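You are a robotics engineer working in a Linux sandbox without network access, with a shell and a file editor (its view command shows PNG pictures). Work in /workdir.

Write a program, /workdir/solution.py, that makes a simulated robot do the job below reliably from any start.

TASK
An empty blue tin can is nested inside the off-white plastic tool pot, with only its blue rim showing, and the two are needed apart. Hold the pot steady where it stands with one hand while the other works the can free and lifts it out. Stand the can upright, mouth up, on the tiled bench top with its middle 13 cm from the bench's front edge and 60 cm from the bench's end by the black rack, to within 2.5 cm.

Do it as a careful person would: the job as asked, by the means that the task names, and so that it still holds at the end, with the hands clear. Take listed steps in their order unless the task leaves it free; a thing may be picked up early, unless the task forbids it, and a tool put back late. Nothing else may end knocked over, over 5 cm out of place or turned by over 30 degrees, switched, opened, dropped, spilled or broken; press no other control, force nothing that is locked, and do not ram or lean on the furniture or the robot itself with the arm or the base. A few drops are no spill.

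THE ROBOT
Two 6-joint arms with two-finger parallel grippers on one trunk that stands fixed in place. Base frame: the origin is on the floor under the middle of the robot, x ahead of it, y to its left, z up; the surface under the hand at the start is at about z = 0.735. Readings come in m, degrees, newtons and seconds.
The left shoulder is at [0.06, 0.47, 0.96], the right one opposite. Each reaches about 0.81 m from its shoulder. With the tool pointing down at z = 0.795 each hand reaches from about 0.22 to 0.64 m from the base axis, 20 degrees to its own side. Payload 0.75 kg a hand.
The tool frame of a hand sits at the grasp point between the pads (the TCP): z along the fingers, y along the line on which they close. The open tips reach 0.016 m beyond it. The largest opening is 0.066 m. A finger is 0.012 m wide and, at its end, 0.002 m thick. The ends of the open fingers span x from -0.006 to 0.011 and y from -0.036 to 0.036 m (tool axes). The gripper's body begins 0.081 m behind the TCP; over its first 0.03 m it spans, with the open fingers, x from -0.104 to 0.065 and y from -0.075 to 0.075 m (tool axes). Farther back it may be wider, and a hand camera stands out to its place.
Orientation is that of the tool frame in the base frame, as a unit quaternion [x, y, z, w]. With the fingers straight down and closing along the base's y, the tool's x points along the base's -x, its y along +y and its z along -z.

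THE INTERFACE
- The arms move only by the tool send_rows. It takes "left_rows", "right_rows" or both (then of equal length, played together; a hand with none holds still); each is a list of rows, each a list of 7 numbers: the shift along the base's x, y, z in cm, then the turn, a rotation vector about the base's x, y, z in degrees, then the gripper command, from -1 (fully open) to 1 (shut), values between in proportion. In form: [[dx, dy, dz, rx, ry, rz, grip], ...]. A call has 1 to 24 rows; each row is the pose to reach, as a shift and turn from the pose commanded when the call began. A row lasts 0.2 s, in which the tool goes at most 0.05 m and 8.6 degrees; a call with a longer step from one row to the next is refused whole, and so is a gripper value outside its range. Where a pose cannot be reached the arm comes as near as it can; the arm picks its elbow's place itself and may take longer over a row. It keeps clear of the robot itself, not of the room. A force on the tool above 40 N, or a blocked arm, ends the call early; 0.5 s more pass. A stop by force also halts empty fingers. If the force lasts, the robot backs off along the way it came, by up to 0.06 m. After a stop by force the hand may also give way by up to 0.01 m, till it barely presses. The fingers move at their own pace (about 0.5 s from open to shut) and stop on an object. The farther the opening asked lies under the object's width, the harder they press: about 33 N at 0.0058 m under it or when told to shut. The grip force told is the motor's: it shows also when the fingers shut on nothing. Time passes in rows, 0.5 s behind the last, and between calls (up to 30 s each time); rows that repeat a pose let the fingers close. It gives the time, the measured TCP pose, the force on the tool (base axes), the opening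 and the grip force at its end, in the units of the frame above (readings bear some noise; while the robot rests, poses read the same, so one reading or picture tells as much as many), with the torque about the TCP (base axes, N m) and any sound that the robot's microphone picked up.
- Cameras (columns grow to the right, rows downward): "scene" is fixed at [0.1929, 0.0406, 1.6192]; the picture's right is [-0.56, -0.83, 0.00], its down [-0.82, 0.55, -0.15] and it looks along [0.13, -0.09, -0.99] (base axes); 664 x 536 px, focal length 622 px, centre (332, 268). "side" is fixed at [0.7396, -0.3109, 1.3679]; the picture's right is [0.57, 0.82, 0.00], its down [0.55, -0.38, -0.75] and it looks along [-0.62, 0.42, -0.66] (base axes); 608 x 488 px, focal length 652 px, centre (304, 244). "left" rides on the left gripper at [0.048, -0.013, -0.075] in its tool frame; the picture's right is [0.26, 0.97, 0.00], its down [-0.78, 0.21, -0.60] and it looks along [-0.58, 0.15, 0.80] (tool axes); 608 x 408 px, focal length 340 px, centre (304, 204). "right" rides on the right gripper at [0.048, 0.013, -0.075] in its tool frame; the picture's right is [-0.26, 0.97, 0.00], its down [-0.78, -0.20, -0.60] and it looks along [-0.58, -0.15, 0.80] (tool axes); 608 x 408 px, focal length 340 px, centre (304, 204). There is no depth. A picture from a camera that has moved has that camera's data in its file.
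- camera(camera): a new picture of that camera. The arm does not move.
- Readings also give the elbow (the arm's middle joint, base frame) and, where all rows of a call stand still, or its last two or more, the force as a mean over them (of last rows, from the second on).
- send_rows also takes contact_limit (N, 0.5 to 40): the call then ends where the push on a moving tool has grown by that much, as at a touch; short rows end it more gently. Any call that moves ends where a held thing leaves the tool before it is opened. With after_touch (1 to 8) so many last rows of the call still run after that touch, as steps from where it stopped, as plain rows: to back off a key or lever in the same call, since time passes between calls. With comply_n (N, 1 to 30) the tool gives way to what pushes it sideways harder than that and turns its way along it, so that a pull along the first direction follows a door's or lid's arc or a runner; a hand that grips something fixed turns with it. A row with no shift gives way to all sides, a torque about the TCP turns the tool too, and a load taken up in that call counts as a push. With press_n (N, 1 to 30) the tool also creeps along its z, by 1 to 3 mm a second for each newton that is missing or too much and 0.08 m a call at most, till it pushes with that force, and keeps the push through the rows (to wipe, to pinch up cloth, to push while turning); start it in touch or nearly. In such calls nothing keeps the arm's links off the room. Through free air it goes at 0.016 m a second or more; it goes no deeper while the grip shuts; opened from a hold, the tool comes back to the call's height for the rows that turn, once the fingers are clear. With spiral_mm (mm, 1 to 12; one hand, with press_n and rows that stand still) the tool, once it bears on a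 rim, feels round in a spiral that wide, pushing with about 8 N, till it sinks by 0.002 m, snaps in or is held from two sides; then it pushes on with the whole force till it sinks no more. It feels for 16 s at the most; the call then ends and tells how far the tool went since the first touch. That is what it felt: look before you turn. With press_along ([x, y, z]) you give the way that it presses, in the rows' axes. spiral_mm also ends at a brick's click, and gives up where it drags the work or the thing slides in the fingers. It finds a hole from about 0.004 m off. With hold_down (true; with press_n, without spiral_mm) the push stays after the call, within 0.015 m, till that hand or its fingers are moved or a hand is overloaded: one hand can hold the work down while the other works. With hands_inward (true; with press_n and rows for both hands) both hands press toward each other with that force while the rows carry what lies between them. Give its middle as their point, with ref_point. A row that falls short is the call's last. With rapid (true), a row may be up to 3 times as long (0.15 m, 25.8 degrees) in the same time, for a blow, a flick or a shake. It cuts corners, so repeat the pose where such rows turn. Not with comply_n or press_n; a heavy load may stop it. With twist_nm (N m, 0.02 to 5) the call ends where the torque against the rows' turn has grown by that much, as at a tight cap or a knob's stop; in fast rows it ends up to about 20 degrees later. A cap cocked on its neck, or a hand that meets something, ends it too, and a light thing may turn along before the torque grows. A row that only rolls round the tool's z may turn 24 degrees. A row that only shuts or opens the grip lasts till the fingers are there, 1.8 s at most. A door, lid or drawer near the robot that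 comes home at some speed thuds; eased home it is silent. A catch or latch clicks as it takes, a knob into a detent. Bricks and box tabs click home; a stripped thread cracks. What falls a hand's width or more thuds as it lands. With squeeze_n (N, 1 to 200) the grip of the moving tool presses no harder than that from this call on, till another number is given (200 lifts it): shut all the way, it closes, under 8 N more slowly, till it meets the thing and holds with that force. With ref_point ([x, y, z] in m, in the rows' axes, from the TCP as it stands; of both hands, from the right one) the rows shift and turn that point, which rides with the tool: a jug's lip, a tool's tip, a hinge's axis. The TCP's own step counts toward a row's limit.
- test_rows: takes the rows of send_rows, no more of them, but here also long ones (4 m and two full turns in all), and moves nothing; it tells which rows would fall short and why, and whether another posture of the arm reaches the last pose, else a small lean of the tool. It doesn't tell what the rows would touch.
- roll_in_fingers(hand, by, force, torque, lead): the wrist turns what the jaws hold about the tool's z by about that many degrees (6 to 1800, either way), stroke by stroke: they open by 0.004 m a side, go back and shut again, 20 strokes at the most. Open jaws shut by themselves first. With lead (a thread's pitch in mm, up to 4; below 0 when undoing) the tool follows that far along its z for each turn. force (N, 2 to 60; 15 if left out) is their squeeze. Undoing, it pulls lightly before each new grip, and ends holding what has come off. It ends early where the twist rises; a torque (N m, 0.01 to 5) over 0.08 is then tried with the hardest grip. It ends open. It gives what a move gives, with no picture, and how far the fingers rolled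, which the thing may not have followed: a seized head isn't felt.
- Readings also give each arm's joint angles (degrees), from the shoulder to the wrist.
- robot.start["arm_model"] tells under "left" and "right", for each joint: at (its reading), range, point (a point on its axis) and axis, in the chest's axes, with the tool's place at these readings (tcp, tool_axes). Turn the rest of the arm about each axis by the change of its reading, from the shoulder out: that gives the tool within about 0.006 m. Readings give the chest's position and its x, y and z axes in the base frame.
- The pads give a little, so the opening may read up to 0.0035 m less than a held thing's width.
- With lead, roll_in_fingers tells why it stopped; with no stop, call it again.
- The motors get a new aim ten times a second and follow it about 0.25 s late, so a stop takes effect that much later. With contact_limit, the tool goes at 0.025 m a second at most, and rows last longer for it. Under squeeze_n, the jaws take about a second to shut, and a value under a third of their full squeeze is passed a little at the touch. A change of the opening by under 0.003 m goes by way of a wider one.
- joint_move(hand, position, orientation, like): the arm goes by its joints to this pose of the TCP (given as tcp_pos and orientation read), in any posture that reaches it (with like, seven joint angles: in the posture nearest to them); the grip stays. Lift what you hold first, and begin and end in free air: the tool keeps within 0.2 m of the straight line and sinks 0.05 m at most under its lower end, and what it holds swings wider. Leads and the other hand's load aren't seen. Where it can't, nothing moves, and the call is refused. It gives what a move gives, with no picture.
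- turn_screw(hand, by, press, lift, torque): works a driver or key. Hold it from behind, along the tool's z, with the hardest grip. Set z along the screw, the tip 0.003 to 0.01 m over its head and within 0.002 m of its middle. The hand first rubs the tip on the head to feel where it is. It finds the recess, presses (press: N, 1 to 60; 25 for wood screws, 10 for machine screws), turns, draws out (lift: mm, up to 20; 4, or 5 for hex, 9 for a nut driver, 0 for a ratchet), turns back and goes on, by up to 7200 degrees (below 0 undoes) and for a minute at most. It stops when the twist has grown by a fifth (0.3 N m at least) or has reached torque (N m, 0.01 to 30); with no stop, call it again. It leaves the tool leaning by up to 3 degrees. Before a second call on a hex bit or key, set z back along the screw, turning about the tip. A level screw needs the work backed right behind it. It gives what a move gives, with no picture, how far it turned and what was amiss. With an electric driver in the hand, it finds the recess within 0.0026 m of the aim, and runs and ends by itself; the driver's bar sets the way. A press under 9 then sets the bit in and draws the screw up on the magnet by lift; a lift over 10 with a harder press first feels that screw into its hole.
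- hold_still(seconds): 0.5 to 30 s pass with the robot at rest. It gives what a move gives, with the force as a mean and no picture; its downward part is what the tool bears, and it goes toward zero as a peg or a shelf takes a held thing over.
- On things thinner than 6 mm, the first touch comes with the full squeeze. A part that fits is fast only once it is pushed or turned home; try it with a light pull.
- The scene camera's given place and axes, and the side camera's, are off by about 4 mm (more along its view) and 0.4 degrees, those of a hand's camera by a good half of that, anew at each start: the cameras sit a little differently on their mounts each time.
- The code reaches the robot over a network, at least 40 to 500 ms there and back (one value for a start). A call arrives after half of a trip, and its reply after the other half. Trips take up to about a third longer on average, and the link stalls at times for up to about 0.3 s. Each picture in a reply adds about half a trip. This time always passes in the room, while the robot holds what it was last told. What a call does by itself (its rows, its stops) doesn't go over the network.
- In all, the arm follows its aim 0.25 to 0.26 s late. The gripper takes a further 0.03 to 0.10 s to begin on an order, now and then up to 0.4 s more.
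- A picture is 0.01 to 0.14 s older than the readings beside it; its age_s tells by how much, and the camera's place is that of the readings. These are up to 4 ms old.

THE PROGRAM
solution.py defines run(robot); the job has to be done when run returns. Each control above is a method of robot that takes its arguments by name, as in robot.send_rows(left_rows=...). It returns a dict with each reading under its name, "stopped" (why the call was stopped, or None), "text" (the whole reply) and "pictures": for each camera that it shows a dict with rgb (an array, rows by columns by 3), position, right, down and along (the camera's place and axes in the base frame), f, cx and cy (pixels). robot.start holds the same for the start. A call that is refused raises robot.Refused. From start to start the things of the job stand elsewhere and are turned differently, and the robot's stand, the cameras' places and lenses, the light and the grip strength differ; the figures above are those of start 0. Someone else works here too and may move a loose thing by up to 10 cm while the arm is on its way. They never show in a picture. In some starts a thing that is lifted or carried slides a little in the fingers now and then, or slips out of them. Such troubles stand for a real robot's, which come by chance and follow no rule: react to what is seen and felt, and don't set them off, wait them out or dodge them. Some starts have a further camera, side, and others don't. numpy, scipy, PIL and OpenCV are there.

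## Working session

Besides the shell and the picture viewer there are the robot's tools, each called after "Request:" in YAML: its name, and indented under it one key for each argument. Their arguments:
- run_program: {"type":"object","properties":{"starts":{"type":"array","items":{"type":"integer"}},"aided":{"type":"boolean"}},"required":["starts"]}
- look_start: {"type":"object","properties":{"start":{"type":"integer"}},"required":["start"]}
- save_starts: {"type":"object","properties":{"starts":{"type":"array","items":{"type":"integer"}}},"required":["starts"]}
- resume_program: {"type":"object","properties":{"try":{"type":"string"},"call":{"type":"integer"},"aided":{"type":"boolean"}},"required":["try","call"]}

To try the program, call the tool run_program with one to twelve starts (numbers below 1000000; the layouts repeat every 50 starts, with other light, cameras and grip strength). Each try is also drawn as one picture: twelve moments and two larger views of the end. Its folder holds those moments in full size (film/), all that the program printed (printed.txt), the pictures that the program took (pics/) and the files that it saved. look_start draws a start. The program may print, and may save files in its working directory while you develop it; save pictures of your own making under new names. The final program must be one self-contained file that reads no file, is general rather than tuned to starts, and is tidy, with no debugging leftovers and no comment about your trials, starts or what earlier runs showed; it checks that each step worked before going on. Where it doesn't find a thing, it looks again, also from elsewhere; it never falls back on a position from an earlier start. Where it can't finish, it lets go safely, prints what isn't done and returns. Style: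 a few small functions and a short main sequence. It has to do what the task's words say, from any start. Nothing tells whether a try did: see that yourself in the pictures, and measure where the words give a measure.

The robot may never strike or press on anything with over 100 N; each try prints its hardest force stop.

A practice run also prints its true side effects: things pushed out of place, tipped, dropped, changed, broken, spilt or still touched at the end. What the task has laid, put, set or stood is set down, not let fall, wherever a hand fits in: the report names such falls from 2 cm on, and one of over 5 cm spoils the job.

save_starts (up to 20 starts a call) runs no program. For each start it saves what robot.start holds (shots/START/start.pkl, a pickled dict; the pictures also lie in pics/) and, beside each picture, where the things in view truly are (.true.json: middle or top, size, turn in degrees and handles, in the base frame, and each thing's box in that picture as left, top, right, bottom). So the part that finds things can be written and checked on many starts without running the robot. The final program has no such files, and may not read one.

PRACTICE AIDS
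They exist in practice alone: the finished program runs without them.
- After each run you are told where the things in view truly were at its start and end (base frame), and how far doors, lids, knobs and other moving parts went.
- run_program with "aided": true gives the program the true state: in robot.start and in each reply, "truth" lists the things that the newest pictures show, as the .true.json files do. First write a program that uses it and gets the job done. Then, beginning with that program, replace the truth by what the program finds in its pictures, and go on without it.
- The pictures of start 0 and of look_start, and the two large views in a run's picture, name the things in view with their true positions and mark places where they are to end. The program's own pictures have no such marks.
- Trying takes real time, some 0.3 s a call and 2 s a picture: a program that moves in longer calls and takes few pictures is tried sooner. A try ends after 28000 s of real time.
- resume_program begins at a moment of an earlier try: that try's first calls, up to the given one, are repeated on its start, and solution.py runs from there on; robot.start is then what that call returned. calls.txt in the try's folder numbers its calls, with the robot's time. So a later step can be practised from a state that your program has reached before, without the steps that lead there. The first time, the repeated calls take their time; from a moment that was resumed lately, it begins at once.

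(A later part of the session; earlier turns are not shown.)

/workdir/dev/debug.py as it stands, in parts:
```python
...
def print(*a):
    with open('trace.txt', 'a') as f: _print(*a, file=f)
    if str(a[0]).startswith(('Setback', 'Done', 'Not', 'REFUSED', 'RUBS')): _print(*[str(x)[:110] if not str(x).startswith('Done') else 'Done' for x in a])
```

```bash
cd /workdir; mkdir -p dev/v044 && cp dev/p1.py dev/p2.py dev/p3.py dev/v044/; cat dev/res.py; sed -n 1,200p runs/044_start495/trace.txt | grep -n -B8 -A6 'do not get' | cut -c1-260
```

```text
"""Summary of runs: python3 dev/res.py NNN"""
import sys,glob,pickle,re; sys.path.insert(0,'dev')
import numpy as np
from mosaic import frame
for d in sorted(sum((glob.glob(f'runs/{a}_*') for a in sys.argv[1:]),[]),key=lambda d:(d[5:8],int(d.split('start')[1]))):
    s=int(d.split('start')[1]); o,U,N=frame(s%50); g=o+0.2*U+0.115*N
    T=open(d+'/trace.txt').read(); L=pickle.load(open(d+'/log.pkl','rb'))
    ends=re.search(r'ENDS (\[.*\])',T); G=re.search(r'GOAL \[(.*)\]',T)
    ge=(np.array(G.group(1).split(),float)-g)@np.array([U,N]).T*1000 if G else None
    tr={}; tilt=0
    for n,a,r in L:
        for t in r.get('truth',[]): tr[t['name']]=t
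        tilt=max(tilt,tr.get('blue tool can',{}).get('tilt',0) or 0)
    c=tr.get('blue tool can'); ce=((np.array(c['centre'])-g)@np.array([U,N]).T*1000).round(0) if c else None
    print(d[5:],'L%d'%(s%50),'ends',re.sub(r'[\s.]+',' ',ends.group(1)) if ends else None,'goal err',None if ge is None else ge.round(0),'can err',ce,'maxtilt',tilt,'stops',T.count('STOP'),'leans',re.findall(r'lean (2[1-9]|3\d)\b',T)[1:],'held',re.sub(r'\s+',' ',' '.join(re.findall(r'held (.*)',T))))
102-     mouth 0.031 [ 0.5767 -0.1337  0.8473] score 0.94
103- 75 t132 R find can [ 0.5767 -0.1337  0.8473] score 0.94 moved [-0.1 -0.7  2.4]
104- 76 t132 R look True q 0.99 24191 twist [-1.1  1.9  0.3] shift [ 7.7 -4.1 -0.4]
105-     mouth 0.0435 [ 0.5775 -0.1357  0.8598] score 0.85
106- 76 t132 R find pot [ 0.5775 -0.1357  0.8598] score 0.85 moved [ 0.8 -2.  -0.2]
107- 77 t137 R set_gap 0.005 at [ 0.5695 -0.1381  0.8996] F [3.3 1.9 4.2] gap 0.0047 | pot [0.572, -0.137, 0.798] y-35.0 t0; can [0.571, -0.135, 0.794] y-38.0 t0;
108- 78 t139 R move [ 0.5777 -0.1341  0.8719] err [ 0.7 -0.4  2.1] [ 0.  -0.1 -0.1] F [-18.  -10.4   1.9] gap 0.0047 | pot [0.572, -0.137, 0.798] y-35.0 t0; can [0.571, -0.135, 0.794] y-38.0 t0;
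109- 79 t141 R move [ 0.5824 -0.1279  0.8409] err [2.3 0.8 9.2] [ 0.5 -0.8  0.2] F [-18.1 -13.7   9. ] gap 0.0047 | pot [0.572, -0.137, 0.798] y-35.0 t0; can [0.571, -0.135, 0.794] y-39.0 t0;
110:Setback: the fingers do not get into the can
111- 80 t143 L move [ 0.538  -0.1095  0.8793] err [  0.6   3.1 -10.8] [0.4 0.5 0.6] F [ 13.5 -20.5 -16.8] gap 0.0 | pot [0.572, -0.137, 0.798] y-35.0 t0; can [0.571, -0.135, 0.794] y-39.0 t0;
112-STOP stopped in row 7 (left hand): the force on the tool passed its limit at 40 N (the readings [ 55.2  49.6   0.   62.7 -73.9  22.7 -95.8] 0.0
113- 82 t147 L move [ 0.4931 -0.0783  0.952 ] err [-1.3 -3.1 -5.6] [ 0.6  0.1 -0.6] F [ 12.4 -19.3  -6.3] gap 0.0 | pot [0.572, -0.137, 0.798] y-35.0 t0; can [0.571, -0.135, 0.794] y-39.0 t0;
114- 83 t148 L set_gap 0.066 at [ 0.4915 -0.0809  0.9459] F [  7.5 -10.6  -7.1] gap 0.066 | pot [0.572, -0.137, 0.798] y-35.0 t0; can [0.571, -0.135, 0.794] y-39.0 t0;
115- 84 t152 L jump [0.3399 0.4699 1.0901] err [ 2.3 -0.7  2.7] q [  0.1 -14.8   0.   99.6   0.1  94.6  89.8] lean 0
116- 85 t154 R move [ 0.5847 -0.1272  0.862 ] err [-1.9  2.6  4.7] [ 0.7  0.1 -0.3] F [-2.1 -0.3 -8.2] gap 0.0047 | pot [0.572, -0.137, 0.798] y-35.0 t0; can [0.571, -0.135, 0.794] y-39.0 t0;
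--
170-     mouth 0.031 [ 0.5768 -0.1339  0.8472] score 0.94
171-121 t212 R find can [ 0.5768 -0.1339  0.8472] score 0.94 moved [-0.  -0.2  2.1]
172-122 t212 R look True q 0.99 24685 twist [-1.1  1.9  0.3] shift [ 7.7 -4.1  0.3]
173-     mouth 0.0435 [ 0.5777 -0.1361  0.8602] score 0.85
174-122 t212 R find pot [ 0.5777 -0.1361  0.8602] score 0.85 moved [ 0.9 -2.2  0.2]
175-123 t216 R set_gap 0.005 at [ 0.5702 -0.1398  0.9014] F [4.  2.9 4.5] gap 0.0053 | pot [0.572, -0.137, 0.798] y-35.0 t0; can [0.571, -0.135, 0.794] y-38.0 t0;
176-124 t218 R move [ 0.578  -0.1344  0.8718] err [-2.  -0.  -2.9] [-0.4  0.   0.1] F [-16.9  -9.4   3.1] gap 0.0053 | pot [0.572, -0.137, 0.798] y-35.0 t0; can [0.571, -0.135, 0.794] y-38.0 t0;
177-125 t220 R move [ 0.5826 -0.1282  0.8408] err [ 0.9  0.9 12.3] [ 0.6 -0.5  0.6] F [-18.4 -13.8  10.3] gap 0.0053 | pot [0.572, -0.137, 0.798] y-35.0 t0; can [0.571, -0.135, 0.794] y-38.0 t0;
178:Setback: the fingers do not get into the can
179-126 t222 L move [ 0.5368 -0.1115  0.8782] err [ -0.1   3.  -12.7] [ 1.5  1.2 -0. ] F [  3.3   0.2 -11.7] gap 0.0 | pot [0.571, -0.137, 0.798] y-37.0 t0; can [0.57, -0.135, 0.794] y-40.0 t0;
180-STOP stopped in row 8 (left hand): the force on the tool passed its limit at 40 N (the readings [  56.    50.7    0.    60.2  -68.3   23.2 -100.9] 0.0
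181-128 t227 L move [ 0.4917 -0.0806  0.951 ] err [ 3.6  4.1 -5.2] [ 0.6 -0.2  0. ] F [ 11.9 -17.   -6.8] gap 0.0 | pot [0.571, -0.137, 0.798] y-37.0 t0; can [0.57, -0.135, 0.794] y-40.0 t0;
182-129 t228 L set_gap 0.066 at [ 0.4954 -0.0765  0.9463] F [ 11.2 -15.9  -6.9] gap 0.066 | pot [0.571, -0.137, 0.798] y-37.0 t0; can [0.57, -0.135, 0.794] y-40.0 t0;
183-130 t231 L jump [0.3399 0.4699 1.0901] err [ 2.3 -0.3  3. ] q [  0.2 -14.6   0.   99.3  -0.2  94.8  89.8] lean 0
184-131 t233 R move [ 0.5835 -0.1274  0.865 ] err [-1.6  2.2  4.1] [ 0.5  0.1 -0.2] F [-0.4  0.7 -8.3] gap 0.0053 | pot [0.571, -0.137, 0.798] y-37.0 t0; can [0.57, -0.135, 0.794] y-40.0 t0;
```

```bash
cd /workdir; cat > dev/enter.py <<'E'
import sys,glob,re
for d in sum((sorted(glob.glob(f'runs/{a}*')) for a in sys.argv[1:]),[]):
    T=open(d+'/trace.txt').read().split('\n'); out=[]
    for i,l in enumerate(T):
        if ' set_gap 0.005 ' in l:
            j=i+1; ms=[]
            while j<len(T) and (' move ' in T[j] or 'STOP' in T[j]) : ms.append(T[j]); j+=1
            ms=[m for m in ms if ' move ' in m]
            g=lambda m:(re.search(r'err \[(.*?)\]',m).group(1).split()[2],re.search(r'F \[(.*?)\]',m).group(1).split()[2])
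            if len(ms)>1: out.append('%s/%s>%s/%s'%(g(ms[-2])+g(ms[-1])))
    print(d[5:],'  '.join(out))
E
python3 dev/enter.py 041 043 044; sed -n 85,102p runs/044_start495/trace.txt | cut -c1-230;  sed -n 186,260p runs/044_start495/trace.txt | cut -c1-230
```

```text
041_start213 -0.2/5.9>-1.5/2.3
041_start303 -3.2/6.6>2.6/3.1  -0.9/5.2>4.9/3.4  -0.8/0.6>-0.6/3.1
041_start331 -0.1/2.5>-2.5/3.
041_start335 -0.2/0.9>0.5/2.9
041_start456 0.2/3.4>-1.1/2.9  -2.3/5.4>2.9/2.4  1.8/0.1>0.2/1.8
041_start459 -1.4/-0.5>-0.3/2.6  -1.5/2.3>-0.1/1.8  1.3/5.5>-2.6/3.3
041_start460 -0.4/5.>0.3/2.2  1.7/6.1>-1.9/2.2  -0.1/5.8>-2.2/1.9
041_start477 0./5.2>-3.3/3.4  -0./3.4>3.1/3.5  -3.8/1.5>-1.8/2.4
041_start482 -2./4.4>4.6/2.9  1.8/2.>0./3.1  1.1/5.7>-0.6/2.3
041_start494 -1.8/4.4>-0.6/1.9  -0.5/1.6>0.6/3.1  0.1/6.1>-2.8/3.8
041_start495 0.1/5.1>-0./2.5  -2.9/2.2>1.1/4.  3./1.5>0.5/3.6
041_start610 -0.9/-5.5>2.8/1.6  0.2/0.4>0.6/1.5  -1.6/0.2>1.3/3.2
043_start135 -3.9/3.3>1.9/4.2
043_start29 -0.2/1.4>-2.2/3.8
043_start335 -1.1/2.6>1.1/3.8
043_start344 -1.7/5.5>-1./3.2  0.5/-6.5>1.3/3.1  -2.5/2.6>-0./3.1  -0.1/1.3>1.6/3.9
043_start35 -0.7/1.5>1.5/3.4
043_start369 1.1/-0.1>0.7/4.1
043_start379 -0.6/1.2>-0.9/2.9
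043_start385 -0.6/2.2>-0.5/4.3
043_start435 -0.6/1.1>1.3/4.4
043_start479 0.3/1.5>-0.2/2.
043_start485 3.7/5.>-3.3/2.2
043_start494 -2./3.3>3./2.2  -3.6/3.6>4.6/3.6  -0.7/1.6>-0.4/3.4
044_start135 -1.1/2.4>1.4/3.5  -0.1/3.9>0.1/3.8
044_start29 -0.8/2.>0.2/2.1
044_start303 0.6/5.9>-0.7/2.6  0.2/3.8>-1.9/2.7  -0.1/0.7>-1.2/2.7
044_start335 0.6/1.5>0.9/3.2
044_start344 -4.3/0.>-1.7/2.7  -2.6/-2.6>6.7/3.  -1.8/2.2>-1.5/2.
044_start35 0.1/1.5>1.1/3.9
044_start379 0.8/1.3>0.4/3.7
044_start385 -0./2.1>1.1/4.3
044_start435 0.3/2.6>-0.2/4.1
044_start459 -2.4/3.>1.2/3.7  -1.8/4.4>1.4/2.1  -0.5/1.>0.1/3.2
044_start495 -1.6/2.>2.5/2.6  2.1/1.9>9.2/9.  -2.9/3.1>12.3/10.3  -0.5/-2.3>-1.4/3.3  -0.8/5.2>-0.2/2.4  0./3.8>3.6/2.2
044_start610 -3.4/-1.5>-1.1/1.6  -0.9/1.5>-1.4/2.  -0.2/6.1>-2.4/1.8
 64 t115 L move [ 0.5391 -0.11    0.8791] err [-1.3 -1.1 -2.8] [-0.2  0.1 -0.2] F [ 12.3 -18.9 -11.7] gap 0.0 | pot [0.572, -0.137, 0.798] y-35.0 t0; can [0.571, -0.135, 0.794] y-38.0 t0;
 65 t116 L move [ 0.5371 -0.1086  0.8751] err [-0.3  1.4 -2.9] [0.7 0.  0. ] F [ 14.4 -22.8 -11.8] gap 0.0 | pot [0.572, -0.137, 0.798] y-35.0 t0; can [0.571, -0.135, 0.794] y-38.0 t0;
 66 t117 L move [ 0.5371 -0.1086  0.8751] err [-0.   1.  -1.1] [0.3 0.1 0.2] F [-2.2  2.1 -6.1] gap 0.0 | pot [0.572, -0.137, 0.798] y-35.0 t0; can [0.571, -0.135, 0.794] y-38.0 t0;
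 67 t119 L move [ 0.5371 -0.1086  0.8671] err [1.3 0.4 8.1] [-0.4 -0.4  0.4] F [-6.8  9.4  7. ] gap 0.0 | pot [0.572, -0.137, 0.798] y-35.0 t0; can [0.571, -0.135, 0.794] y-38.0 t0;
 68 t121 L move [ 0.5371 -0.1086  0.8631] err [ 0.8 -0.5  4.6] [-0.3 -0.1  0.1] F [-8.  12.5  6.9] gap 0.0 | pot [0.572, -0.137, 0.798] y-35.0 t0; can [0.571, -0.135, 0.794] y-38.0 t0;
 69 t123 L move [ 0.5371 -0.1086  0.8591] err [ 1.3 -0.9  8.4] [-0.7 -0.7 -0.3] F [ 0.9 -4.7  4.4] gap 0.0 | pot [0.572, -0.137, 0.798] y-35.0 t0; can [0.571, -0.135, 0.794] y-38.0 t0;
 70 t125 L move [ 0.5371 -0.1086  0.8551] err [ 1.3 -0.8 12.4] [-0.2 -1.  -0.3] F [-6.7 12.4 10.2] gap 0.0 | pot [0.572, -0.137, 0.798] y-35.0 t0; can [0.571, -0.135, 0.794] y-38.0 t0;
 71 t125 L look True q 1.00 18241 twist [ 0.4 -1.4 -3.8] shift [-12.3 -15.2   1.1]
     mouth 0.0435 [ 0.5772 -0.1372  0.8592] score 0.81
 71 t125 L find pot [ 0.5772 -0.1372  0.8592] score 0.81 moved [0.2 0.1 0.1]
PRESS -1.0
 72 t128 R jump [ 0.5638 -0.154   0.9678] err [-2.3 -3.6  9.2] q [ 28.9  34.2   0.   58.6   9.9  65.9 153.3] lean 23
 73 t128 R look True q 0.99 20687 twist [-0.7  1.7  0.1] shift [ 7.2 -4.4 -0.4]
     mouth 0.031 [ 0.5768 -0.133   0.8449] score 0.92
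 73 t128 R find can [ 0.5768 -0.133   0.8449] score 0.92 moved [-1.8  1.5  0.7]
 74 t132 R move [ 0.5715 -0.14    0.9055] err [-1.5  1.1 -4.2] [-0.3  0.3 -0.2] F [5.1 2.3 4.9] gap 0.0658 | pot [0.572, -0.137, 0.798] y-35.0 t0; can [0.571, -0.135, 0.794] y-38.0 t0;
 75 t132 R look True q 0.99 24274 twist [-1.1  1.9  0.3] shift [ 7.3 -4.   0.1]
     mouth 0.031 [ 0.5767 -0.1337  0.8473] score 0.94
133 t238 R set_gap 0.066 at [ 0.5707 -0.1445  0.9756] F [ 8.3  5.4 -3. ] gap 0.066 | pot [0.571, -0.137, 0.798] y-37.0 t0; can [0.57, -0.135, 0.794] y-40.0 t0;
134 t239 R jump [ 0.3399 -0.4701  1.0901] err [2.2 1.7 3.1] q [  0.3 -14.8   0.   99.5   0.   94.6  90.3] lean 0
     mouth 0.0435 [ 0.5764 -0.1369  0.86  ] score 0.97
     mouth 0.031 [ 0.5779 -0.1342  0.845 ] score 0.79
137 t242 R jump [ 0.5631 -0.1537  0.9686] err [-2.6 -3.5  9.1] q [ 29.   34.2   0.   58.3   9.6  66.4 153.5] lean 23
138 t242 R look True q 0.99 26612 twist [-1.   2.   0.3] shift [ 8.3 -3.7 -0.1]
     mouth 0.031 [ 0.576  -0.1336  0.8451] score 0.92
138 t242 R find can [ 0.576  -0.1336  0.8451] score 0.92 moved [-1.8  0.6  0.1]
139 t246 R move [ 0.5708 -0.1405  0.9057] err [-3.1 -1.3  1.3] [ 0.2  0.2 -0.2] F [1.3 0.4 4.6] gap 0.066 | pot [0.571, -0.137, 0.798] y-37.0 t0; can [0.57, -0.135, 0.794] y-40.0 t0;
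140 t246 R look True q 0.99 28514 twist [-1.   2.   0.2] shift [ 8.5 -3.8  0.1]
     mouth 0.031 [ 0.5766 -0.1336  0.847 ] score 0.95
140 t246 R find can [ 0.5766 -0.1336  0.847 ] score 0.95 moved [ 0.6 -0.1  1.9]
141 t246 R look True q 0.99 28333 twist [-1.   2.1  0.3] shift [ 8.4 -3.8 -0.3]
     mouth 0.0435 [ 0.5772 -0.1357  0.8599] score 0.88
141 t246 R find pot [ 0.5772 -0.1357  0.8599] score 0.88 moved [ 0.6 -2.1 -0.1]
142 t250 R set_gap 0.005 at [ 0.5675 -0.1419  0.9037] F [5.6 2.5 4.4] gap 0.0055 | pot [0.571, -0.137, 0.798] y-37.0 t0; can [0.57, -0.135, 0.794] y-40.0 t0;
143 t252 R move [ 0.5776 -0.134   0.8716] err [-1.  -0.1 -6. ] [-0.7  0.3  0.5] F [-17.  -10.3   1.5] gap 0.0055 | pot [0.571, -0.137, 0.798] y-37.0 t0; can [0.57, -0.135, 0.794] y-40.0 t0;
144 t254 R move [ 0.5776 -0.134   0.8716] err [ 1.2 -2.  -5.4] [-0.5  0.2  0.4] F [15.4  9.6 -4.2] gap 0.0055 | pot [0.571, -0.137, 0.798] y-37.0 t0; can [0.57, -0.135, 0.794] y-40.0 t0;
145 t255 R move [ 0.5776 -0.134   0.8716] err [-0.2 -0.7 -0.5] [-0.3 -0.3  0.4] F [22.1 12.8 -2.3] gap 0.0055 | pot [0.571, -0.137, 0.798] y-37.0 t0; can [0.57, -0.135, 0.794] y-40.0 t0;
146 t258 R move [ 0.5823 -0.1279  0.8406] err [ 1.1 -1.1 -1.4] [-0.2 -0.2  0.4] F [-16.3 -11.6   3.3] gap 0.0055 | pot [0.571, -0.137, 0.798] y-37.0 t0; can [0.57, -0.135, 0.794] y-40.0 t0;
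147 t263 R set_gap 0.066 at [ 0.5847 -0.1276  0.841 ] F [-12.3  -6.8   3. ] gap 0.0248 | pot [0.571, -0.137, 0.798] y-37.0 t0; can [0.571, -0.134, 0.794] y-40.0 t0;
148 t263 R look True q 0.99 17526 twist [-1.   1.6  0.1] shift [ 6.9 -4.5  0.7]
     mouth 0.031 [ 0.5762 -0.1333  0.849 ] score 0.49
     held [-2.1  1.3  1. ]
149 t266 R move [ 0.5827 -0.1332  0.8529] err [-0.4 -1.1 -7.5] [-0.6  0.3 -0.1] F [ -0.3   0.2 -10.3] gap 0.0288 | pot [0.571, -0.137, 0.798] y-37.0 t0; can [0.573, -0.137, 0.795] y-42.0 t2;
150 t269 R move [ 0.5488 -0.0957  0.8566] err [ 3.5 -2.3 -0.5] [-0.3 -0.2  0.2] F [24.1 15.3 -5.6] gap 0.029 | pot [0.55, -0.106, 0.798] y-33.0 t0; can [0.545, -0.102, 0.805] y-42.0 t3;
151 t271 R move [ 0.5488 -0.0957  0.8566] err [ 0.8 -1.   0.3] [-0.2 -0.6  0.4] F [22.3 14.6 -5.9] gap 0.0293 | pot [0.548, -0.105, 0.798] y-33.0 t0; can [0.542, -0.1, 0.806] y-42.0 t3;
152 t272 R move [ 0.5545 -0.1027  0.8571] err [-0.7  0.1 -0.4] [-0.2  0.1 -0. ] F [-19.4 -12.4  -1.3] gap 0.0293 | pot [0.548, -0.104, 0.798] y-33.0 t0; can [0.546, -0.106, 0.806] y-42.0 t3;
153 t274 R move [ 0.5536 -0.103   0.8527] err [-0.2  0.3 -0.9] [-0.1 -0.1  0.1] F [4.  4.3 2.9] gap 0.0295 | pot [0.548, -0.104, 0.798] y-33.0 t0; can [0.546, -0.106, 0.801] y-42.0 t4;
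154 t275 R move [ 0.5536 -0.103   0.8487] err [-0.8 -0.2  0.9] [-0.2  0.1  0.1] F [-0.2  1.5  2.8] gap 0.0295 | pot [0.548, -0.104, 0.798] y-33.0 t0; can [0.545, -0.106, 0.799] y-42.0 t3;
155 t277 R move [ 0.5536 -0.103   0.8447] err [-0.1 -0.6  2.8] [-0.1  0.  -0. ] F [-3.5 -2.4  3.3] gap 0.0295 | pot [0.548, -0.104, 0.798] y-33.0 t0; can [0.546, -0.106, 0.797] y-43.0 t4;
156 t278 R move [ 0.5536 -0.103   0.8407] err [ 0.8 -0.   6.1] [ 0.1 -0.3 -0. ] F [-2.6 -2.2  7.7] gap 0.0297 | pot [0.548, -0.104, 0.798] y-33.0 t0; can [0.547, -0.106, 0.796] y-43.0 t4;
157 t280 R move [ 0.5536 -0.103   0.8367] err [ 1.9  0.7 10.5] [ 0.4 -0.6 -0.2] F [-0.5 -0.7 11. ] gap 0.0297 | pot [0.548, -0.104, 0.798] y-33.0 t0; can [0.549, -0.105, 0.796] y-43.0 t4;
158 t281 R set_gap 0.01 at [ 0.5559 -0.1026  0.8426] F [-0.9 -1.1  5.4] gap 0.0095 | pot [0.548, -0.104, 0.798] y-33.0 t0; can [0.552, -0.103, 0.794] y-44.0 t0;
159 t283 R move [ 0.5559 -0.1026  0.8546] err [1.3 0.5 6. ] [ 0.2 -0.5  0.1] F [-0.7  0.1 -9.2] gap 0.0095 | pot [0.548, -0.104, 0.798] y-33.0 t0; can [0.552, -0.103, 0.794] y-44.0 t0;
160 t286 R move [ 0.5413 -0.1216  0.9576] err [-0.1  2.2  1.9] [ 0.5 -0.1  0.5] F [ 2.3  1.3 -7.8] gap 0.0095 | pot [0.548, -0.104, 0.798] y-33.0 t0; can [0.552, -0.103, 0.794] y-44.0 t0;
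161 t287 R set_gap 0.066 at [ 0.5424 -0.1202  0.962 ] F [ 3.5  3.1 -5.9] gap 0.0658 | pot [0.548, -0.104, 0.798] y-33.0 t0; can [0.552, -0.103, 0.794] y-44.0 t0;
162 t289 R jump [ 0.3399 -0.4701  1.0901] err [1.8 1.1 3.3] q [  0.  -15.    0.   99.7   0.3  94.4  89.9] lean 0
     mouth 0.0435 [ 0.5538 -0.1038  0.86  ] score 0.97
     mouth 0.031 [ 0.5592 -0.1015  0.845 ] score 0.82
165 t293 L jump [ 0.4862 -0.0577  0.9804] err [0.5 4.3 9.5] q [ 56.8  35.    0.   74.3 -72.3  21.7 -98.3] lean 65
166 t293 L look True q 0.99 25606 twist [ 0.4 -1.7 -3.8] shift [-14.1 -14.1  -1.6]
     mouth 0.0435 [ 0.5538 -0.1044  0.8566] score 0.99
166 t293 L find pot [ 0.5538 -0.1044  0.8566] score 0.99 moved [-0.  -0.6 -3.4]
167 t297 L move [ 0.511  -0.0752  0.912 ] err [-1.8 -2.4  6.6] [-0.1 -0.2 -0.5] F [-11.9  16.5   5.5] gap 0.066 | pot [0.548, -0.104, 0.798] y-33.0 t0; can [0.552, -0.103, 0.794] y-44.0 t0;
168 t297 L look True q 1.00 28136 twist [ 0.4 -1.2 -4.2] shift [-12.6 -12.9  -0.7]
     mouth 0.0435 [ 0.5539 -0.1031  0.8586] score 0.91
168 t297 L find pot [ 0.5539 -0.1031  0.8586] score 0.91 moved [0.1 1.3 2. ]
169 t300 L move [ 0.5111 -0.074   0.8909] err [-3.2 -4.1  3.4] [-0.5  0.1 -0.6] F [ 3.3 -2.3  4.7] gap 0.066 | pot [0.548, -0.104, 0.798] y-33.0 t0; can [0.552, -0.103, 0.794] y-44.0 t0;
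170 t302 L move [ 0.5111 -0.074   0.8909] err [0.1 0.1 0. ] [0.  0.  0.1] F [ 1.4 -0.3  3.4] gap 0.066 | pot [0.548, -0.104, 0.798] y-33.0 t0; can [0.552, -0.103, 0.794] y-44.0 t0;
171 t302 L look True q 1.00 27539 twist [ 0.4 -0.7 -4.3] shift [-12.9 -11.9  -1. ]
     mouth 0.0435 [ 0.5537 -0.1023  0.8597] score 0.94
171 t302 L find pot [ 0.5537 -0.1023  0.8597] score 0.94 moved [-0.1  0.8  1.2]
172 t304 L set_gap 0.0 at [ 0.5112 -0.0715  0.8881] F [-3.5  6.1  4. ] gap 0.0 | pot [0.548, -0.104, 0.798] y-33.0 t0; can [0.552, -0.103, 0.794] y-44.0 t0;
173 t306 L move [ 0.5109 -0.0732  0.8781] err [ 0.1  0.8 -3. ] [0.4 0.3 0. ] F [-5.1  5.7  6. ] gap 0.0 | pot [0.548, -0.104, 0.798] y-33.0 t0; can [0.552, -0.103, 0.794] y-44.0 t0;
174 t307 L move [ 0.5109 -0.0732  0.8701] err [ 0.3 -0.9  1.5] [-0.1 -0.2 -0.1] F [-1.1  0.9  4.8] gap 0.0 | pot [0.548, -0.104, 0.798] y-33.0 t0; can [0.552, -0.103, 0.794] y-44.0 t0;
175 t308 L move [ 0.5109 -0.0732  0.8661] err [ 0.  -1.8  2.7] [-0.1 -0.4 -0.2] F [-6.6 12.3  7.7] gap 0.0 | pot [0.548, -0.104, 0.798] y-33.0 t0; can [0.552, -0.103, 0.794] y-44.0 t0;
176 t310 L move [ 0.5109 -0.0732  0.8621] err [ 0.4 -2.2  6.7] [-0.7 -1.  -0.4] F [ 3.2 -6.1  6. ] gap 0.0 | pot [0.548, -0.104, 0.798] y-33.0 t0; can [0.552, -0.103, 0.794] y-44.0 t0;
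177 t312 L move [ 0.5109 -0.0732  0.8581] err [ 0.8 -2.7 10.6] [-1.  -0.8 -0.1] F [-13.2  16.2  11.3] gap 0.0 | pot [0.548, -0.105, 0.798] y-32.0 t0; can [0.552, -0.103, 0.794] y-44.0 t0;
178 t312 L look True q 0.99 18497 twist [ 0.8  0.3 -4.7] shift [-14.6 -13.2  -0.1]
     mouth 0.0435 [ 0.553  -0.1044  0.8613] score 0.69
178 t312 L find pot [ 0.553  -0.1044  0.8613] score 0.69 moved [-0.7 -2.1  1.5]
PRESS 2.0
179 t316 R jump [ 0.5449 -0.1225  0.9698] err [-1.6 -3.3  8.9] q [ 32.4  34.9   0.   56.9   9.9  67.1 153.6] lean 23
180 t316 R look True q 0.99 21709 twist [-0.6  1.2 -0.2] shift [ 3.7 -7.3  0.2]
     mouth 0.031 [ 0.5553 -0.1038  0.8458] score 0.91
180 t316 R find can [ 0.5553 -0.1038  0.8458] score 0.91 moved [-3.1 -1.7 -0.5]
181 t320 R move [ 0.5505 -0.1111  0.9063] err [-1.3 -0.3  1.6] [ 0.2  0.3 -0.4] F [-1.5 -1.6  3.4] gap 0.0658 | pot [0.549, -0.105, 0.798] y-32.0 t0; can [0.552, -0.103, 0.794] y-43.0 t0;
182 t320 R look True q 0.99 22523 twist [-0.7  1.5 -0.1] shift [ 5.9 -6.8 -0.4]
     mouth 0.031 [ 0.5564 -0.1041  0.8472] score 0.94
182 t320 R find can [ 0.5564 -0.1041  0.8472] score 0.94 moved [ 1.1 -0.3  1.4]
183 t320 R look True q 0.99 22376 twist [-0.7  1.6 -0.1] shift [ 6.2 -6.7 -0.5]
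     mouth 0.0435 [ 0.5532 -0.1058  0.8598] score 0.87
183 t320 R find pot [ 0.5532 -0.1058  0.8598] score 0.87 moved [-3.1 -1.7 -0.2]
184 t324 R set_gap 0.005 at [ 0.5517 -0.1103  0.906 ] F [4.7 2.1 4.8] gap 0.005 | pot [0.549, -0.105, 0.798] y-32.0 t0; can [0.553, -0.104, 0.794] y-43.0 t0;
```

```bash
cd /workdir; ls runs/044_start495/pics | tr '\n' ' '; ls runs/044_start495/film; sed -n 70,84p runs/044_start495/calls.txt | cut -c1-200; cat runs/044_start495/printed.txt | tail -20 | cut -c1-400
```

```text
000_left.json 000_left.png 000_right.json 000_right.png 000_scene.json 000_scene.png 000_side.json 000_side.png 003_scene.json 003_scene.png 005_left.json 005_left.png 008_left.json 008_left.png 010_left.json 010_left.png 013_left.json 013_left.png 015_left.json 015_left.png 018_left.json 018_left.png 020_scene.json 020_scene.png 021_scene.json 021_scene.png 023_right.json 023_right.png 026_right.json 026_right.png 027_right.json 027_right.png 034_right.json 034_right.png 053_scene.json 053_scene.png 054_scene.json 054_scene.png 056_left.json 056_left.png 059_left.json 059_left.png 061_left.json 061_left.png 070_left.json 070_left.png 078_left.json 078_left.png 088_left.json 088_left.png 090_right.json 090_right.png 093_right.json 093_right.png 094_right.json 094_right.png 110_scene.json 110_scene.png 111_scene.json 111_scene.png 113_left.json 113_left.png 115_left.json 115_left.png 118_left.json 118_left.png 127_left.json 127_left.png 134_left.json 134_left.png 142_left.json 142_left.png 144_right.json 144_right.png 146_right.json 146_right.png 147_right.json 147_right.png 163_scene.json 163_scene.png 164_scene.json 164_scene.png 166_right.json 166_right.png 168_right.json 168_right.png 169_right.json 169_right.png 177_right.json 177_right.png 194_scene.json 194_scene.png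 195_scene.json 195_scene.png 197_left.json 197_left.png 199_left.json 199_left.png 202_left.json 202_left.png 210_left.json 210_left.png 212_right.json 212_right.png 214_right.json 214_right.png 215_right.json 215_right.png 221_right.json 221_right.png 235_right.json 235_right.png 249_scene.json 249_scene.png 250_scene.json 250_scene.png 252_right.json 252_right.png 254_right.json 254_right.png 259_right.json 259_right.png 263_right.json 263_right.png 277_scene.json 277_scene.png 278_scene.json 278_scene.png 00_0s.png
01_28s.png
02_58s.png
03_88s.png
04_125s.png
05_160s.png
06_202s.png
07_254s.png
08_324s.png
09_386s.png
10_431s.png
11_435s.png
70 125.0 s send_rows
71 125.1 s camera
72 128.5 s joint_move
73 128.6 s camera
74 132.4 s send_rows
75 132.5 s camera
76 134.1 s camera
77 136.8 s send_rows
78 138.6 s send_rows
79 140.9 s send_rows
80 143.1 s send_rows
81 145.2 s send_rows
82 147.3 s send_rows
83 148.5 s send_rows
84 151.8 s joint_move
Setback: the fingers do not get into the can
Setback: the fingers do not get into the can
Done
```

```bash
cd /workdir; cat dev/lay.py | head -40; cat dev/mosaic.py | head -30; cat dev/leans.py | head -40
```

```text
import sys; sys.path.insert(0,'dev')
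import numpy as np, json, glob
from ortho import truth
from mosaic import frame
for s in range(50):
    t={x['name']:x for x in truth(s)} if not isinstance(truth(s),dict) else truth(s)
    o,u,n=frame(s)
    o=np.array(o)[:2];u=np.array(u)[:2];n=np.array(n)[:2]
    p=np.array(t['white tool pot']['centre'])[:2]; g=o+0.2*u+0.115*n
    L=np.array([.06,.47]);R=np.array([.06,-.47])
    b=lambda v: np.degrees(np.arctan2(v[1],v[0]))
    print(s,'pot',p.round(3),'un %.3f %.3f'%((p-o)@u,(p-o)@n),'goal',g.round(3),'dL %.3f dRpot %.3f dRgoal %.3f dLgoal %.3f'%tuple(map(np.linalg.norm,(p-L,p-R,g-R,g-L))),'pot-goal %.3f dir %.0f  bearingR(goal) %.0f bearingL(pot) %.0f'%(np.linalg.norm(p-g),b(p-g),b(g-R),b(p-L)))
import sys,os; sys.path.insert(0,'dev')
from ortho import *
def frame(s):
    t=truth(s)['tiled bench top']; a=np.radians(t['yaw']); u=np.array([np.cos(a),np.sin(a),0]); n=np.array([-u[1],u[0],0])
    return np.array(t['top'])-0.85*u-0.115*n,u,n
if __name__=='__main__':
    res=0.001; u=np.arange(-0.5,1.0,res); n=np.arange(1.0,-0.1,-res); st=[]
    for s in range(50):
        o,U,N=frame(s); P=o+u[None,:,None]*U+n[:,None,None]*N
        S=pickle.load(open(f'shots/{s}/start.pkl','rb'))
        for c in ('scene','side'):
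            p=S['pictures'][c]; q,d=proj(p,P); q[d<0]=-5
            im=cv2.remap(p['rgb'],q[...,0].astype('f4')-.5,q[...,1].astype('f4')-.5,cv2.INTER_LINEAR)
            st.append(im)
    st=np.array(st); ok=st.max(-1)>0
    m=(st.sum(0,dtype='f4')/np.maximum(ok.sum(0),1)[...,None]).astype('u1')
    np.save('dev/mosaic.npy',m)
    for a in np.arange(-1,1.1,0.1):
        x=int(round((a+0.5)/res)); y=int(round((1.0-a)/res))
        cv2.line(m,(x,0),(x,1100),(0,255,255)); cv2.putText(m,f'{a:.1f}',(x+2,22),0,0.45,(0,255,255))
        cv2.line(m,(0,y),(1500,y),(0,255,255)); cv2.putText(m,f'{a:.1f}',(10,y-3),0,0.45,(0,255,255))
    cv2.imwrite('dev/a.png',m[:,:,::-1])
import pickle,sys,glob,re,numpy as np
exec(re.sub(r'.*#DBG\n','',open('dev/p1.py').read()+open('dev/p2.py').read()+open('dev/p3.py').read()))
S=pickle.load(open(sorted(glob.glob('shots/*/start.pkl'))[0],'rb'))
class R: start=S
A={n:Arm(R,n) for n in ('left','right')}
print('hand length',A['left'].hand_length, 'links',np.linalg.norm(np.diff(A['left'].pivots[[1,2,4]],axis=0),axis=1))
rows=[]
for d in sum((sorted(glob.glob(f'runs/{a}*')) for a in sys.argv[1:]),[]):
    T=open(d+'/trace.txt').read().split('\n')
    i0=[i for i,l in enumerate(T) if re.search(r'set_gap 0.0 ',l)][0]
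    j=[l for l in T[i0:] if ' jump ' in l][0]; lean=int(j.split()[-1]); arm=A['left' if ' L jump' in j else 'right']
    can=np.array(re.search(r'can \[(.*?)\]',[l for l in T[i0:] if 'find can' in l][0]).group(1).split(),float)
    goal=np.array(re.search(r'GOAL \[(.*?)\]','\n'.join(T)).group(1).split(),float)
    i1=[i for i,l in enumerate(T) if i>i0 and 'set_gap 0.066' in l][0]
    g=[float(re.search(r'\] gap ([0-9.]+)',l).group(1))*1000 for l in T[i1:] if ' move ' in l and (' L ' if arm.name=='left' else ' R ') in l]
    def need(p,az):
        for l in range(0,45):
            ax=hand_axes(az,np.radians(l))
            if arm.stretch(p+to_grip(CAN,ax),ax)<EASY_STRETCH: break
        return l
    rows.append((lean,need(can,bearing(can-arm.shoulder)-arm.side*np.radians(20)),need(goal,bearing(goal-arm.shoulder)),g[3],d[5:],arm.name[0]))
for l in sorted({r[0] for r in rows}):
    print(l,' '.join('%s(%d,%d):%.0f'%(r[5],r[1],r[2],r[3]) for r in rows if r[0]==l))
```

View /workdir/runs/044_start495/film/08_324s.png

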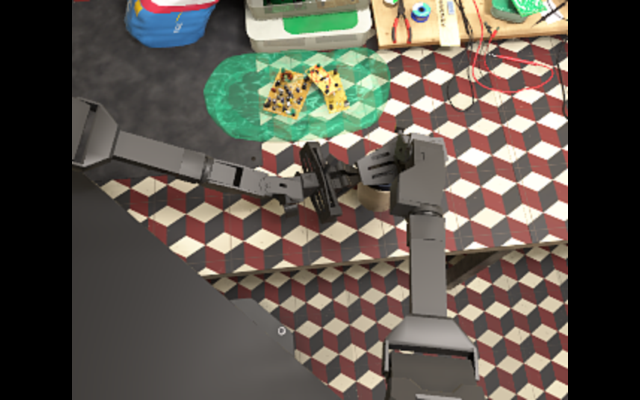

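```bash
cd /workdir; cat > dev/clear.py <<'E'
import sys,glob,re,pickle,numpy as np
from scipy.spatial.transform import Rotation as Ro
rows=[]
for d in sum((sorted(glob.glob(f'runs/{a}*')) for a in sys.argv[1:]),[]):
    try: L=pickle.load(open(d+'/log.pkl','rb')); T=open(d+'/trace.txt').read().split('\n')
    except Exception: continue
    sh={'L':(np.zeros(3),np.eye(3)),'R':(np.zeros(3),np.eye(3))}
    for i,l in enumerate(T):
        m=re.match(r'\s*(\d+) t\d+ (\w) look True .*twist \[(.*?)\] shift \[(.*?)\]',l)
        if m: sh[m.group(2)]=(np.array(m.group(4).split(),float)/1000,Ro.from_rotvec(np.radians(np.array(m.group(3).split(),float))).as_matrix())
        m=re.match(r'\s*(\d+) t\d+ (\w) set_gap 0.005 ',l)
        if m:
            j=i+1
            while ' move ' in T[j] or 'STOP' in T[j]: j+=1
            while ' move ' not in T[j]: j-=1
            n=int(T[j].split()[0]); r=L[n-1][2]; t=m.group(2); h='R' if t=='L' else 'L'
            nm={'L':'left','R':'right'}
            if r[nm[h]+'_finger_gap']>0.01: continue
            P={k:(np.array(r[nm[k]+'_tcp_pos'])+sh[k][0],sh[k][1]@Ro.from_quat(r[nm[k]+'_orientation']).as_matrix()) for k in 'LR'}
            cam=P[h][0]+P[h][1]@[0.048,-0.013 if h=='L' else 0.013,-0.075]
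            loc=(cam-P[t][0])@P[t][1]
            out=np.maximum(np.maximum(np.array([-0.104,-0.075,-0.111])-loc,loc-[0.065,0.075,-0.081]),0)
            az=lambda k:np.degrees(np.arctan2(P[k][1][1,2],P[k][1][0,2])); le=lambda k:np.degrees(np.arccos(-P[k][1][2,2]))
            e=re.search(r'err \[(.*?)\]',T[j]).group(1).split()[2]; F=re.search(r'F \[(.*?)\]',T[j]).group(1).split()[2]
            rows.append((np.linalg.norm(out),d[5:],t,(loc*1000).round(0),'az %.0f %.0f rel %.0f lean %.0f %.0f'%(az(t),az(h),az(t)-az(h),le(t),le(h)),e,F))
for r in sorted(rows,key=lambda r:r[0]): print('%.0f'%(r[0]*1000),*r[1:])
E
python3 dev/clear.py 036 037 038 040 041 043 044 | head -70
```

```text
17 037_start338 R [ 65. -92. -80.] az 68 -35 rel 102 lean 23 66 -0.9 1.9
18 038_start338 R [ 64. -92. -77.] az 67 -34 rel 101 lean 23 66 1. 2.7
18 036_start338 R [ 65. -93. -81.] az 69 -34 rel 103 lean 22 66 -3.7 2.5
19 043_start369 R [ 78. -88. -76.] az 70 -41 rel 110 lean 23 66 0.7 4.1
19 044_start385 L [ 55.  94. -84.] az -62 29 rel -91 lean 35 66 1.1 4.3
19 038_start369 R [ 80. -85. -75.] az 71 -41 rel 111 lean 23 66 2. 3.1
20 037_start369 R [ 80. -85. -75.] az 70 -41 rel 111 lean 23 66 1.6 3.2
20 038_start301 R [ 64. -95. -81.] az 68 -38 rel 106 lean 24 67 1.6 2.6
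20 044_start495 R [ 32. -95. -82.] az 53 -34 rel 88 lean 24 66 12.3 10.3
21 043_start485 L [ 61.  96. -86.] az -63 30 rel -92 lean 37 66 -3.3 2.2
21 044_start495 R [ 36. -96. -85.] az 52 -34 rel 87 lean 24 66 9.2 9.
21 037_start456 R [ 38. -96. -97.] az 51 -35 rel 86 lean 23 66 2.3 2.8
21 043_start35 L [ 50.  96. -81.] az -62 31 rel -93 lean 35 66 1.5 3.4
21 036_start369 R [ 79. -90. -76.] az 70 -41 rel 111 lean 23 66 0. 4.1
21 041_start482 R [ 38. -96. -96.] az 52 -35 rel 88 lean 23 66 0. 3.1
22 044_start35 L [ 49.  97. -82.] az -62 30 rel -92 lean 35 66 1.1 3.9
22 037_start482 R [  33.  -97. -101.] az 52 -35 rel 87 lean 23 66 -0.7 4.
22 036_start301 R [ 69. -97. -84.] az 68 -38 rel 106 lean 23 67 -0.2 2.8
22 043_start385 L [ 57.  97. -84.] az -62 29 rel -91 lean 37 66 -0.5 4.3
23 038_start328 R [ 39. -98. -94.] az 52 -32 rel 84 lean 25 66 0.9 2.
23 041_start456 R [ 34. -98. -98.] az 50 -35 rel 86 lean 23 67 2.9 2.4
23 036_start355 R [ 61. -98. -87.] az 63 -38 rel 100 lean 23 66 0.8 3.3
23 043_start135 L [ 55.  98. -85.] az -62 28 rel -90 lean 37 65 1.9 4.2
23 044_start335 L [ 52.  98. -90.] az -61 29 rel -90 lean 35 66 0.9 3.2
23 044_start495 R [ 44. -98. -94.] az 56 -35 rel 91 lean 23 65 -0.2 2.4
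24 038_start355 R [ 61. -99. -85.] az 62 -37 rel 100 lean 23 66 0.6 2.6
24 044_start135 L [ 50.  99. -87.] az -62 30 rel -92 lean 35 66 1.4 3.5
24 038_start335 L [ 49.  99. -89.] az -61 28 rel -90 lean 32 65 0.4 1.5
25 036_start328 R [  40. -100.  -93.] az 51 -33 rel 84 lean 27 66 1.6 2.4
25 037_start460 R [  40. -100.  -99.] az 52 -36 rel 88 lean 23 66 0.1 2.1
25 036_start318 R [  62. -100.  -85.] az 64 -32 rel 96 lean 29 66 -0.7 2.6
25 041_start335 L [ 50. 100. -87.] az -62 29 rel -91 lean 32 66 0.5 2.9
25 043_start335 L [ 54. 100. -85.] az -61 29 rel -90 lean 37 66 1.1 3.8
25 041_start303 R [  35. -100.  -91.] az 52 -32 rel 83 lean 32 65 4.9 3.4
25 043_start479 R [  58. -100.  -81.] az 59 -30 rel 89 lean 36 66 -0.2 2.
25 044_start344 R [  31. -100.  -87.] az 53 -33 rel 85 lean 30 67 6.7 3.
25 037_start303 R [  37. -100.  -90.] az 51 -32 rel 83 lean 31 66 2.6 4.4
25 041_start460 R [  43. -100. -100.] az 52 -36 rel 88 lean 23 66 -1.9 2.2
25 044_start459 R [  41. -100.  -92.] az 52 -38 rel 90 lean 23 67 1.4 2.1
26 044_start303 R [  50. -101.  -93.] az 54 -33 rel 86 lean 31 65 -1.9 2.7
26 036_start213 R [  65. -101.  -87.] az 65 -38 rel 103 lean 23 67 0.7 4.2
26 037_start477 R [  32. -101.  -94.] az 51 -37 rel 88 lean 24 65 4.1 2.2
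26 043_start344 R [  34. -101.  -93.] az 54 -32 rel 85 lean 28 66 -0. 3.1
26 041_start495 R [  32. -101.  -95.] az 50 -38 rel 88 lean 23 67 1.1 4.
26 041_start477 R [  37. -101.  -93.] az 51 -37 rel 87 lean 24 65 3.1 3.5
26 037_start495 R [  32. -101.  -95.] az 50 -36 rel 86 lean 23 66 2.5 4.1
26 036_start303 R [  35. -101.  -93.] az 52 -32 rel 84 lean 31 65 1.5 3.4
26 040_start610 R [  37. -101.  -98.] az 51 -37 rel 88 lean 23 66 0.3 3.4
26 041_start331 R [  61. -101.  -89.] az 64 -37 rel 101 lean 23 66 -2.5 3.
27 041_start213 R [  69. -101.  -88.] az 65 -38 rel 103 lean 23 67 -1.5 2.3
27 036_start335 L [ 49. 102. -88.] az -62 29 rel -91 lean 32 66 0.5 2.1
27 038_start331 R [  59. -102.  -87.] az 63 -37 rel 100 lean 23 66 1.5 3.6
27 041_start610 R [  36. -102.  -95.] az 51 -37 rel 88 lean 23 67 0.6 1.5
27 044_start435 L [ 54. 102. -90.] az -62 29 rel -91 lean 35 66 -0.2 4.1
27 037_start318 R [  62. -102.  -87.] az 64 -32 rel 96 lean 29 66 -2.8 2.9
27 036_start341 R [  45. -102.  -95.] az 59 -32 rel 91 lean 24 65 1.9 3.7
28 044_start610 R [  42. -103.  -96.] az 52 -37 rel 89 lean 23 67 -1.4 2.
28 036_start331 R [  61. -103.  -86.] az 64 -36 rel 100 lean 23 66 -0.1 2.3
29 043_start435 L [ 52. 104. -89.] az -62 29 rel -92 lean 37 66 1.3 4.4
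29 043_start494 R [  43. -104.  -90.] az 52 -38 rel 90 lean 28 68 4.6 3.6
29 037_start494 R [  44. -104.  -89.] az 52 -37 rel 90 lean 31 68 5.7 2.5
30 041_start494 R [  44. -105.  -93.] az 52 -39 rel 91 lean 29 68 0.6 3.1
30 037_start459 R [  49. -105.  -90.] az 52 -43 rel 95 lean 23 69 -2.1 2.4
31 041_start459 R [  50. -106.  -86.] az 51 -43 rel 95 lean 23 69 -0.1 1.8
40 038_start379 R [101. -78. -63.] az 60 -60 rel 120 lean 32 66 0.9 2.7
42 036_start379 R [102. -79. -61.] az 59 -61 rel 120 lean 32 66 1.3 3.5
44 044_start29 R [103. -78. -58.] az 59 -59 rel 118 lean 35 66 0.2 2.1
46 044_start379 R [105. -77. -58.] az 60 -60 rel 119 lean 35 66 0.4 3.7
46 043_start29 R [104. -82. -57.] az 59 -60 rel 119 lean 37 66 -2.2 3.8
51 043_start379 R [109. -78. -55.] az 60 -60 rel 120 lean 37 66 -0.9 2.9
```

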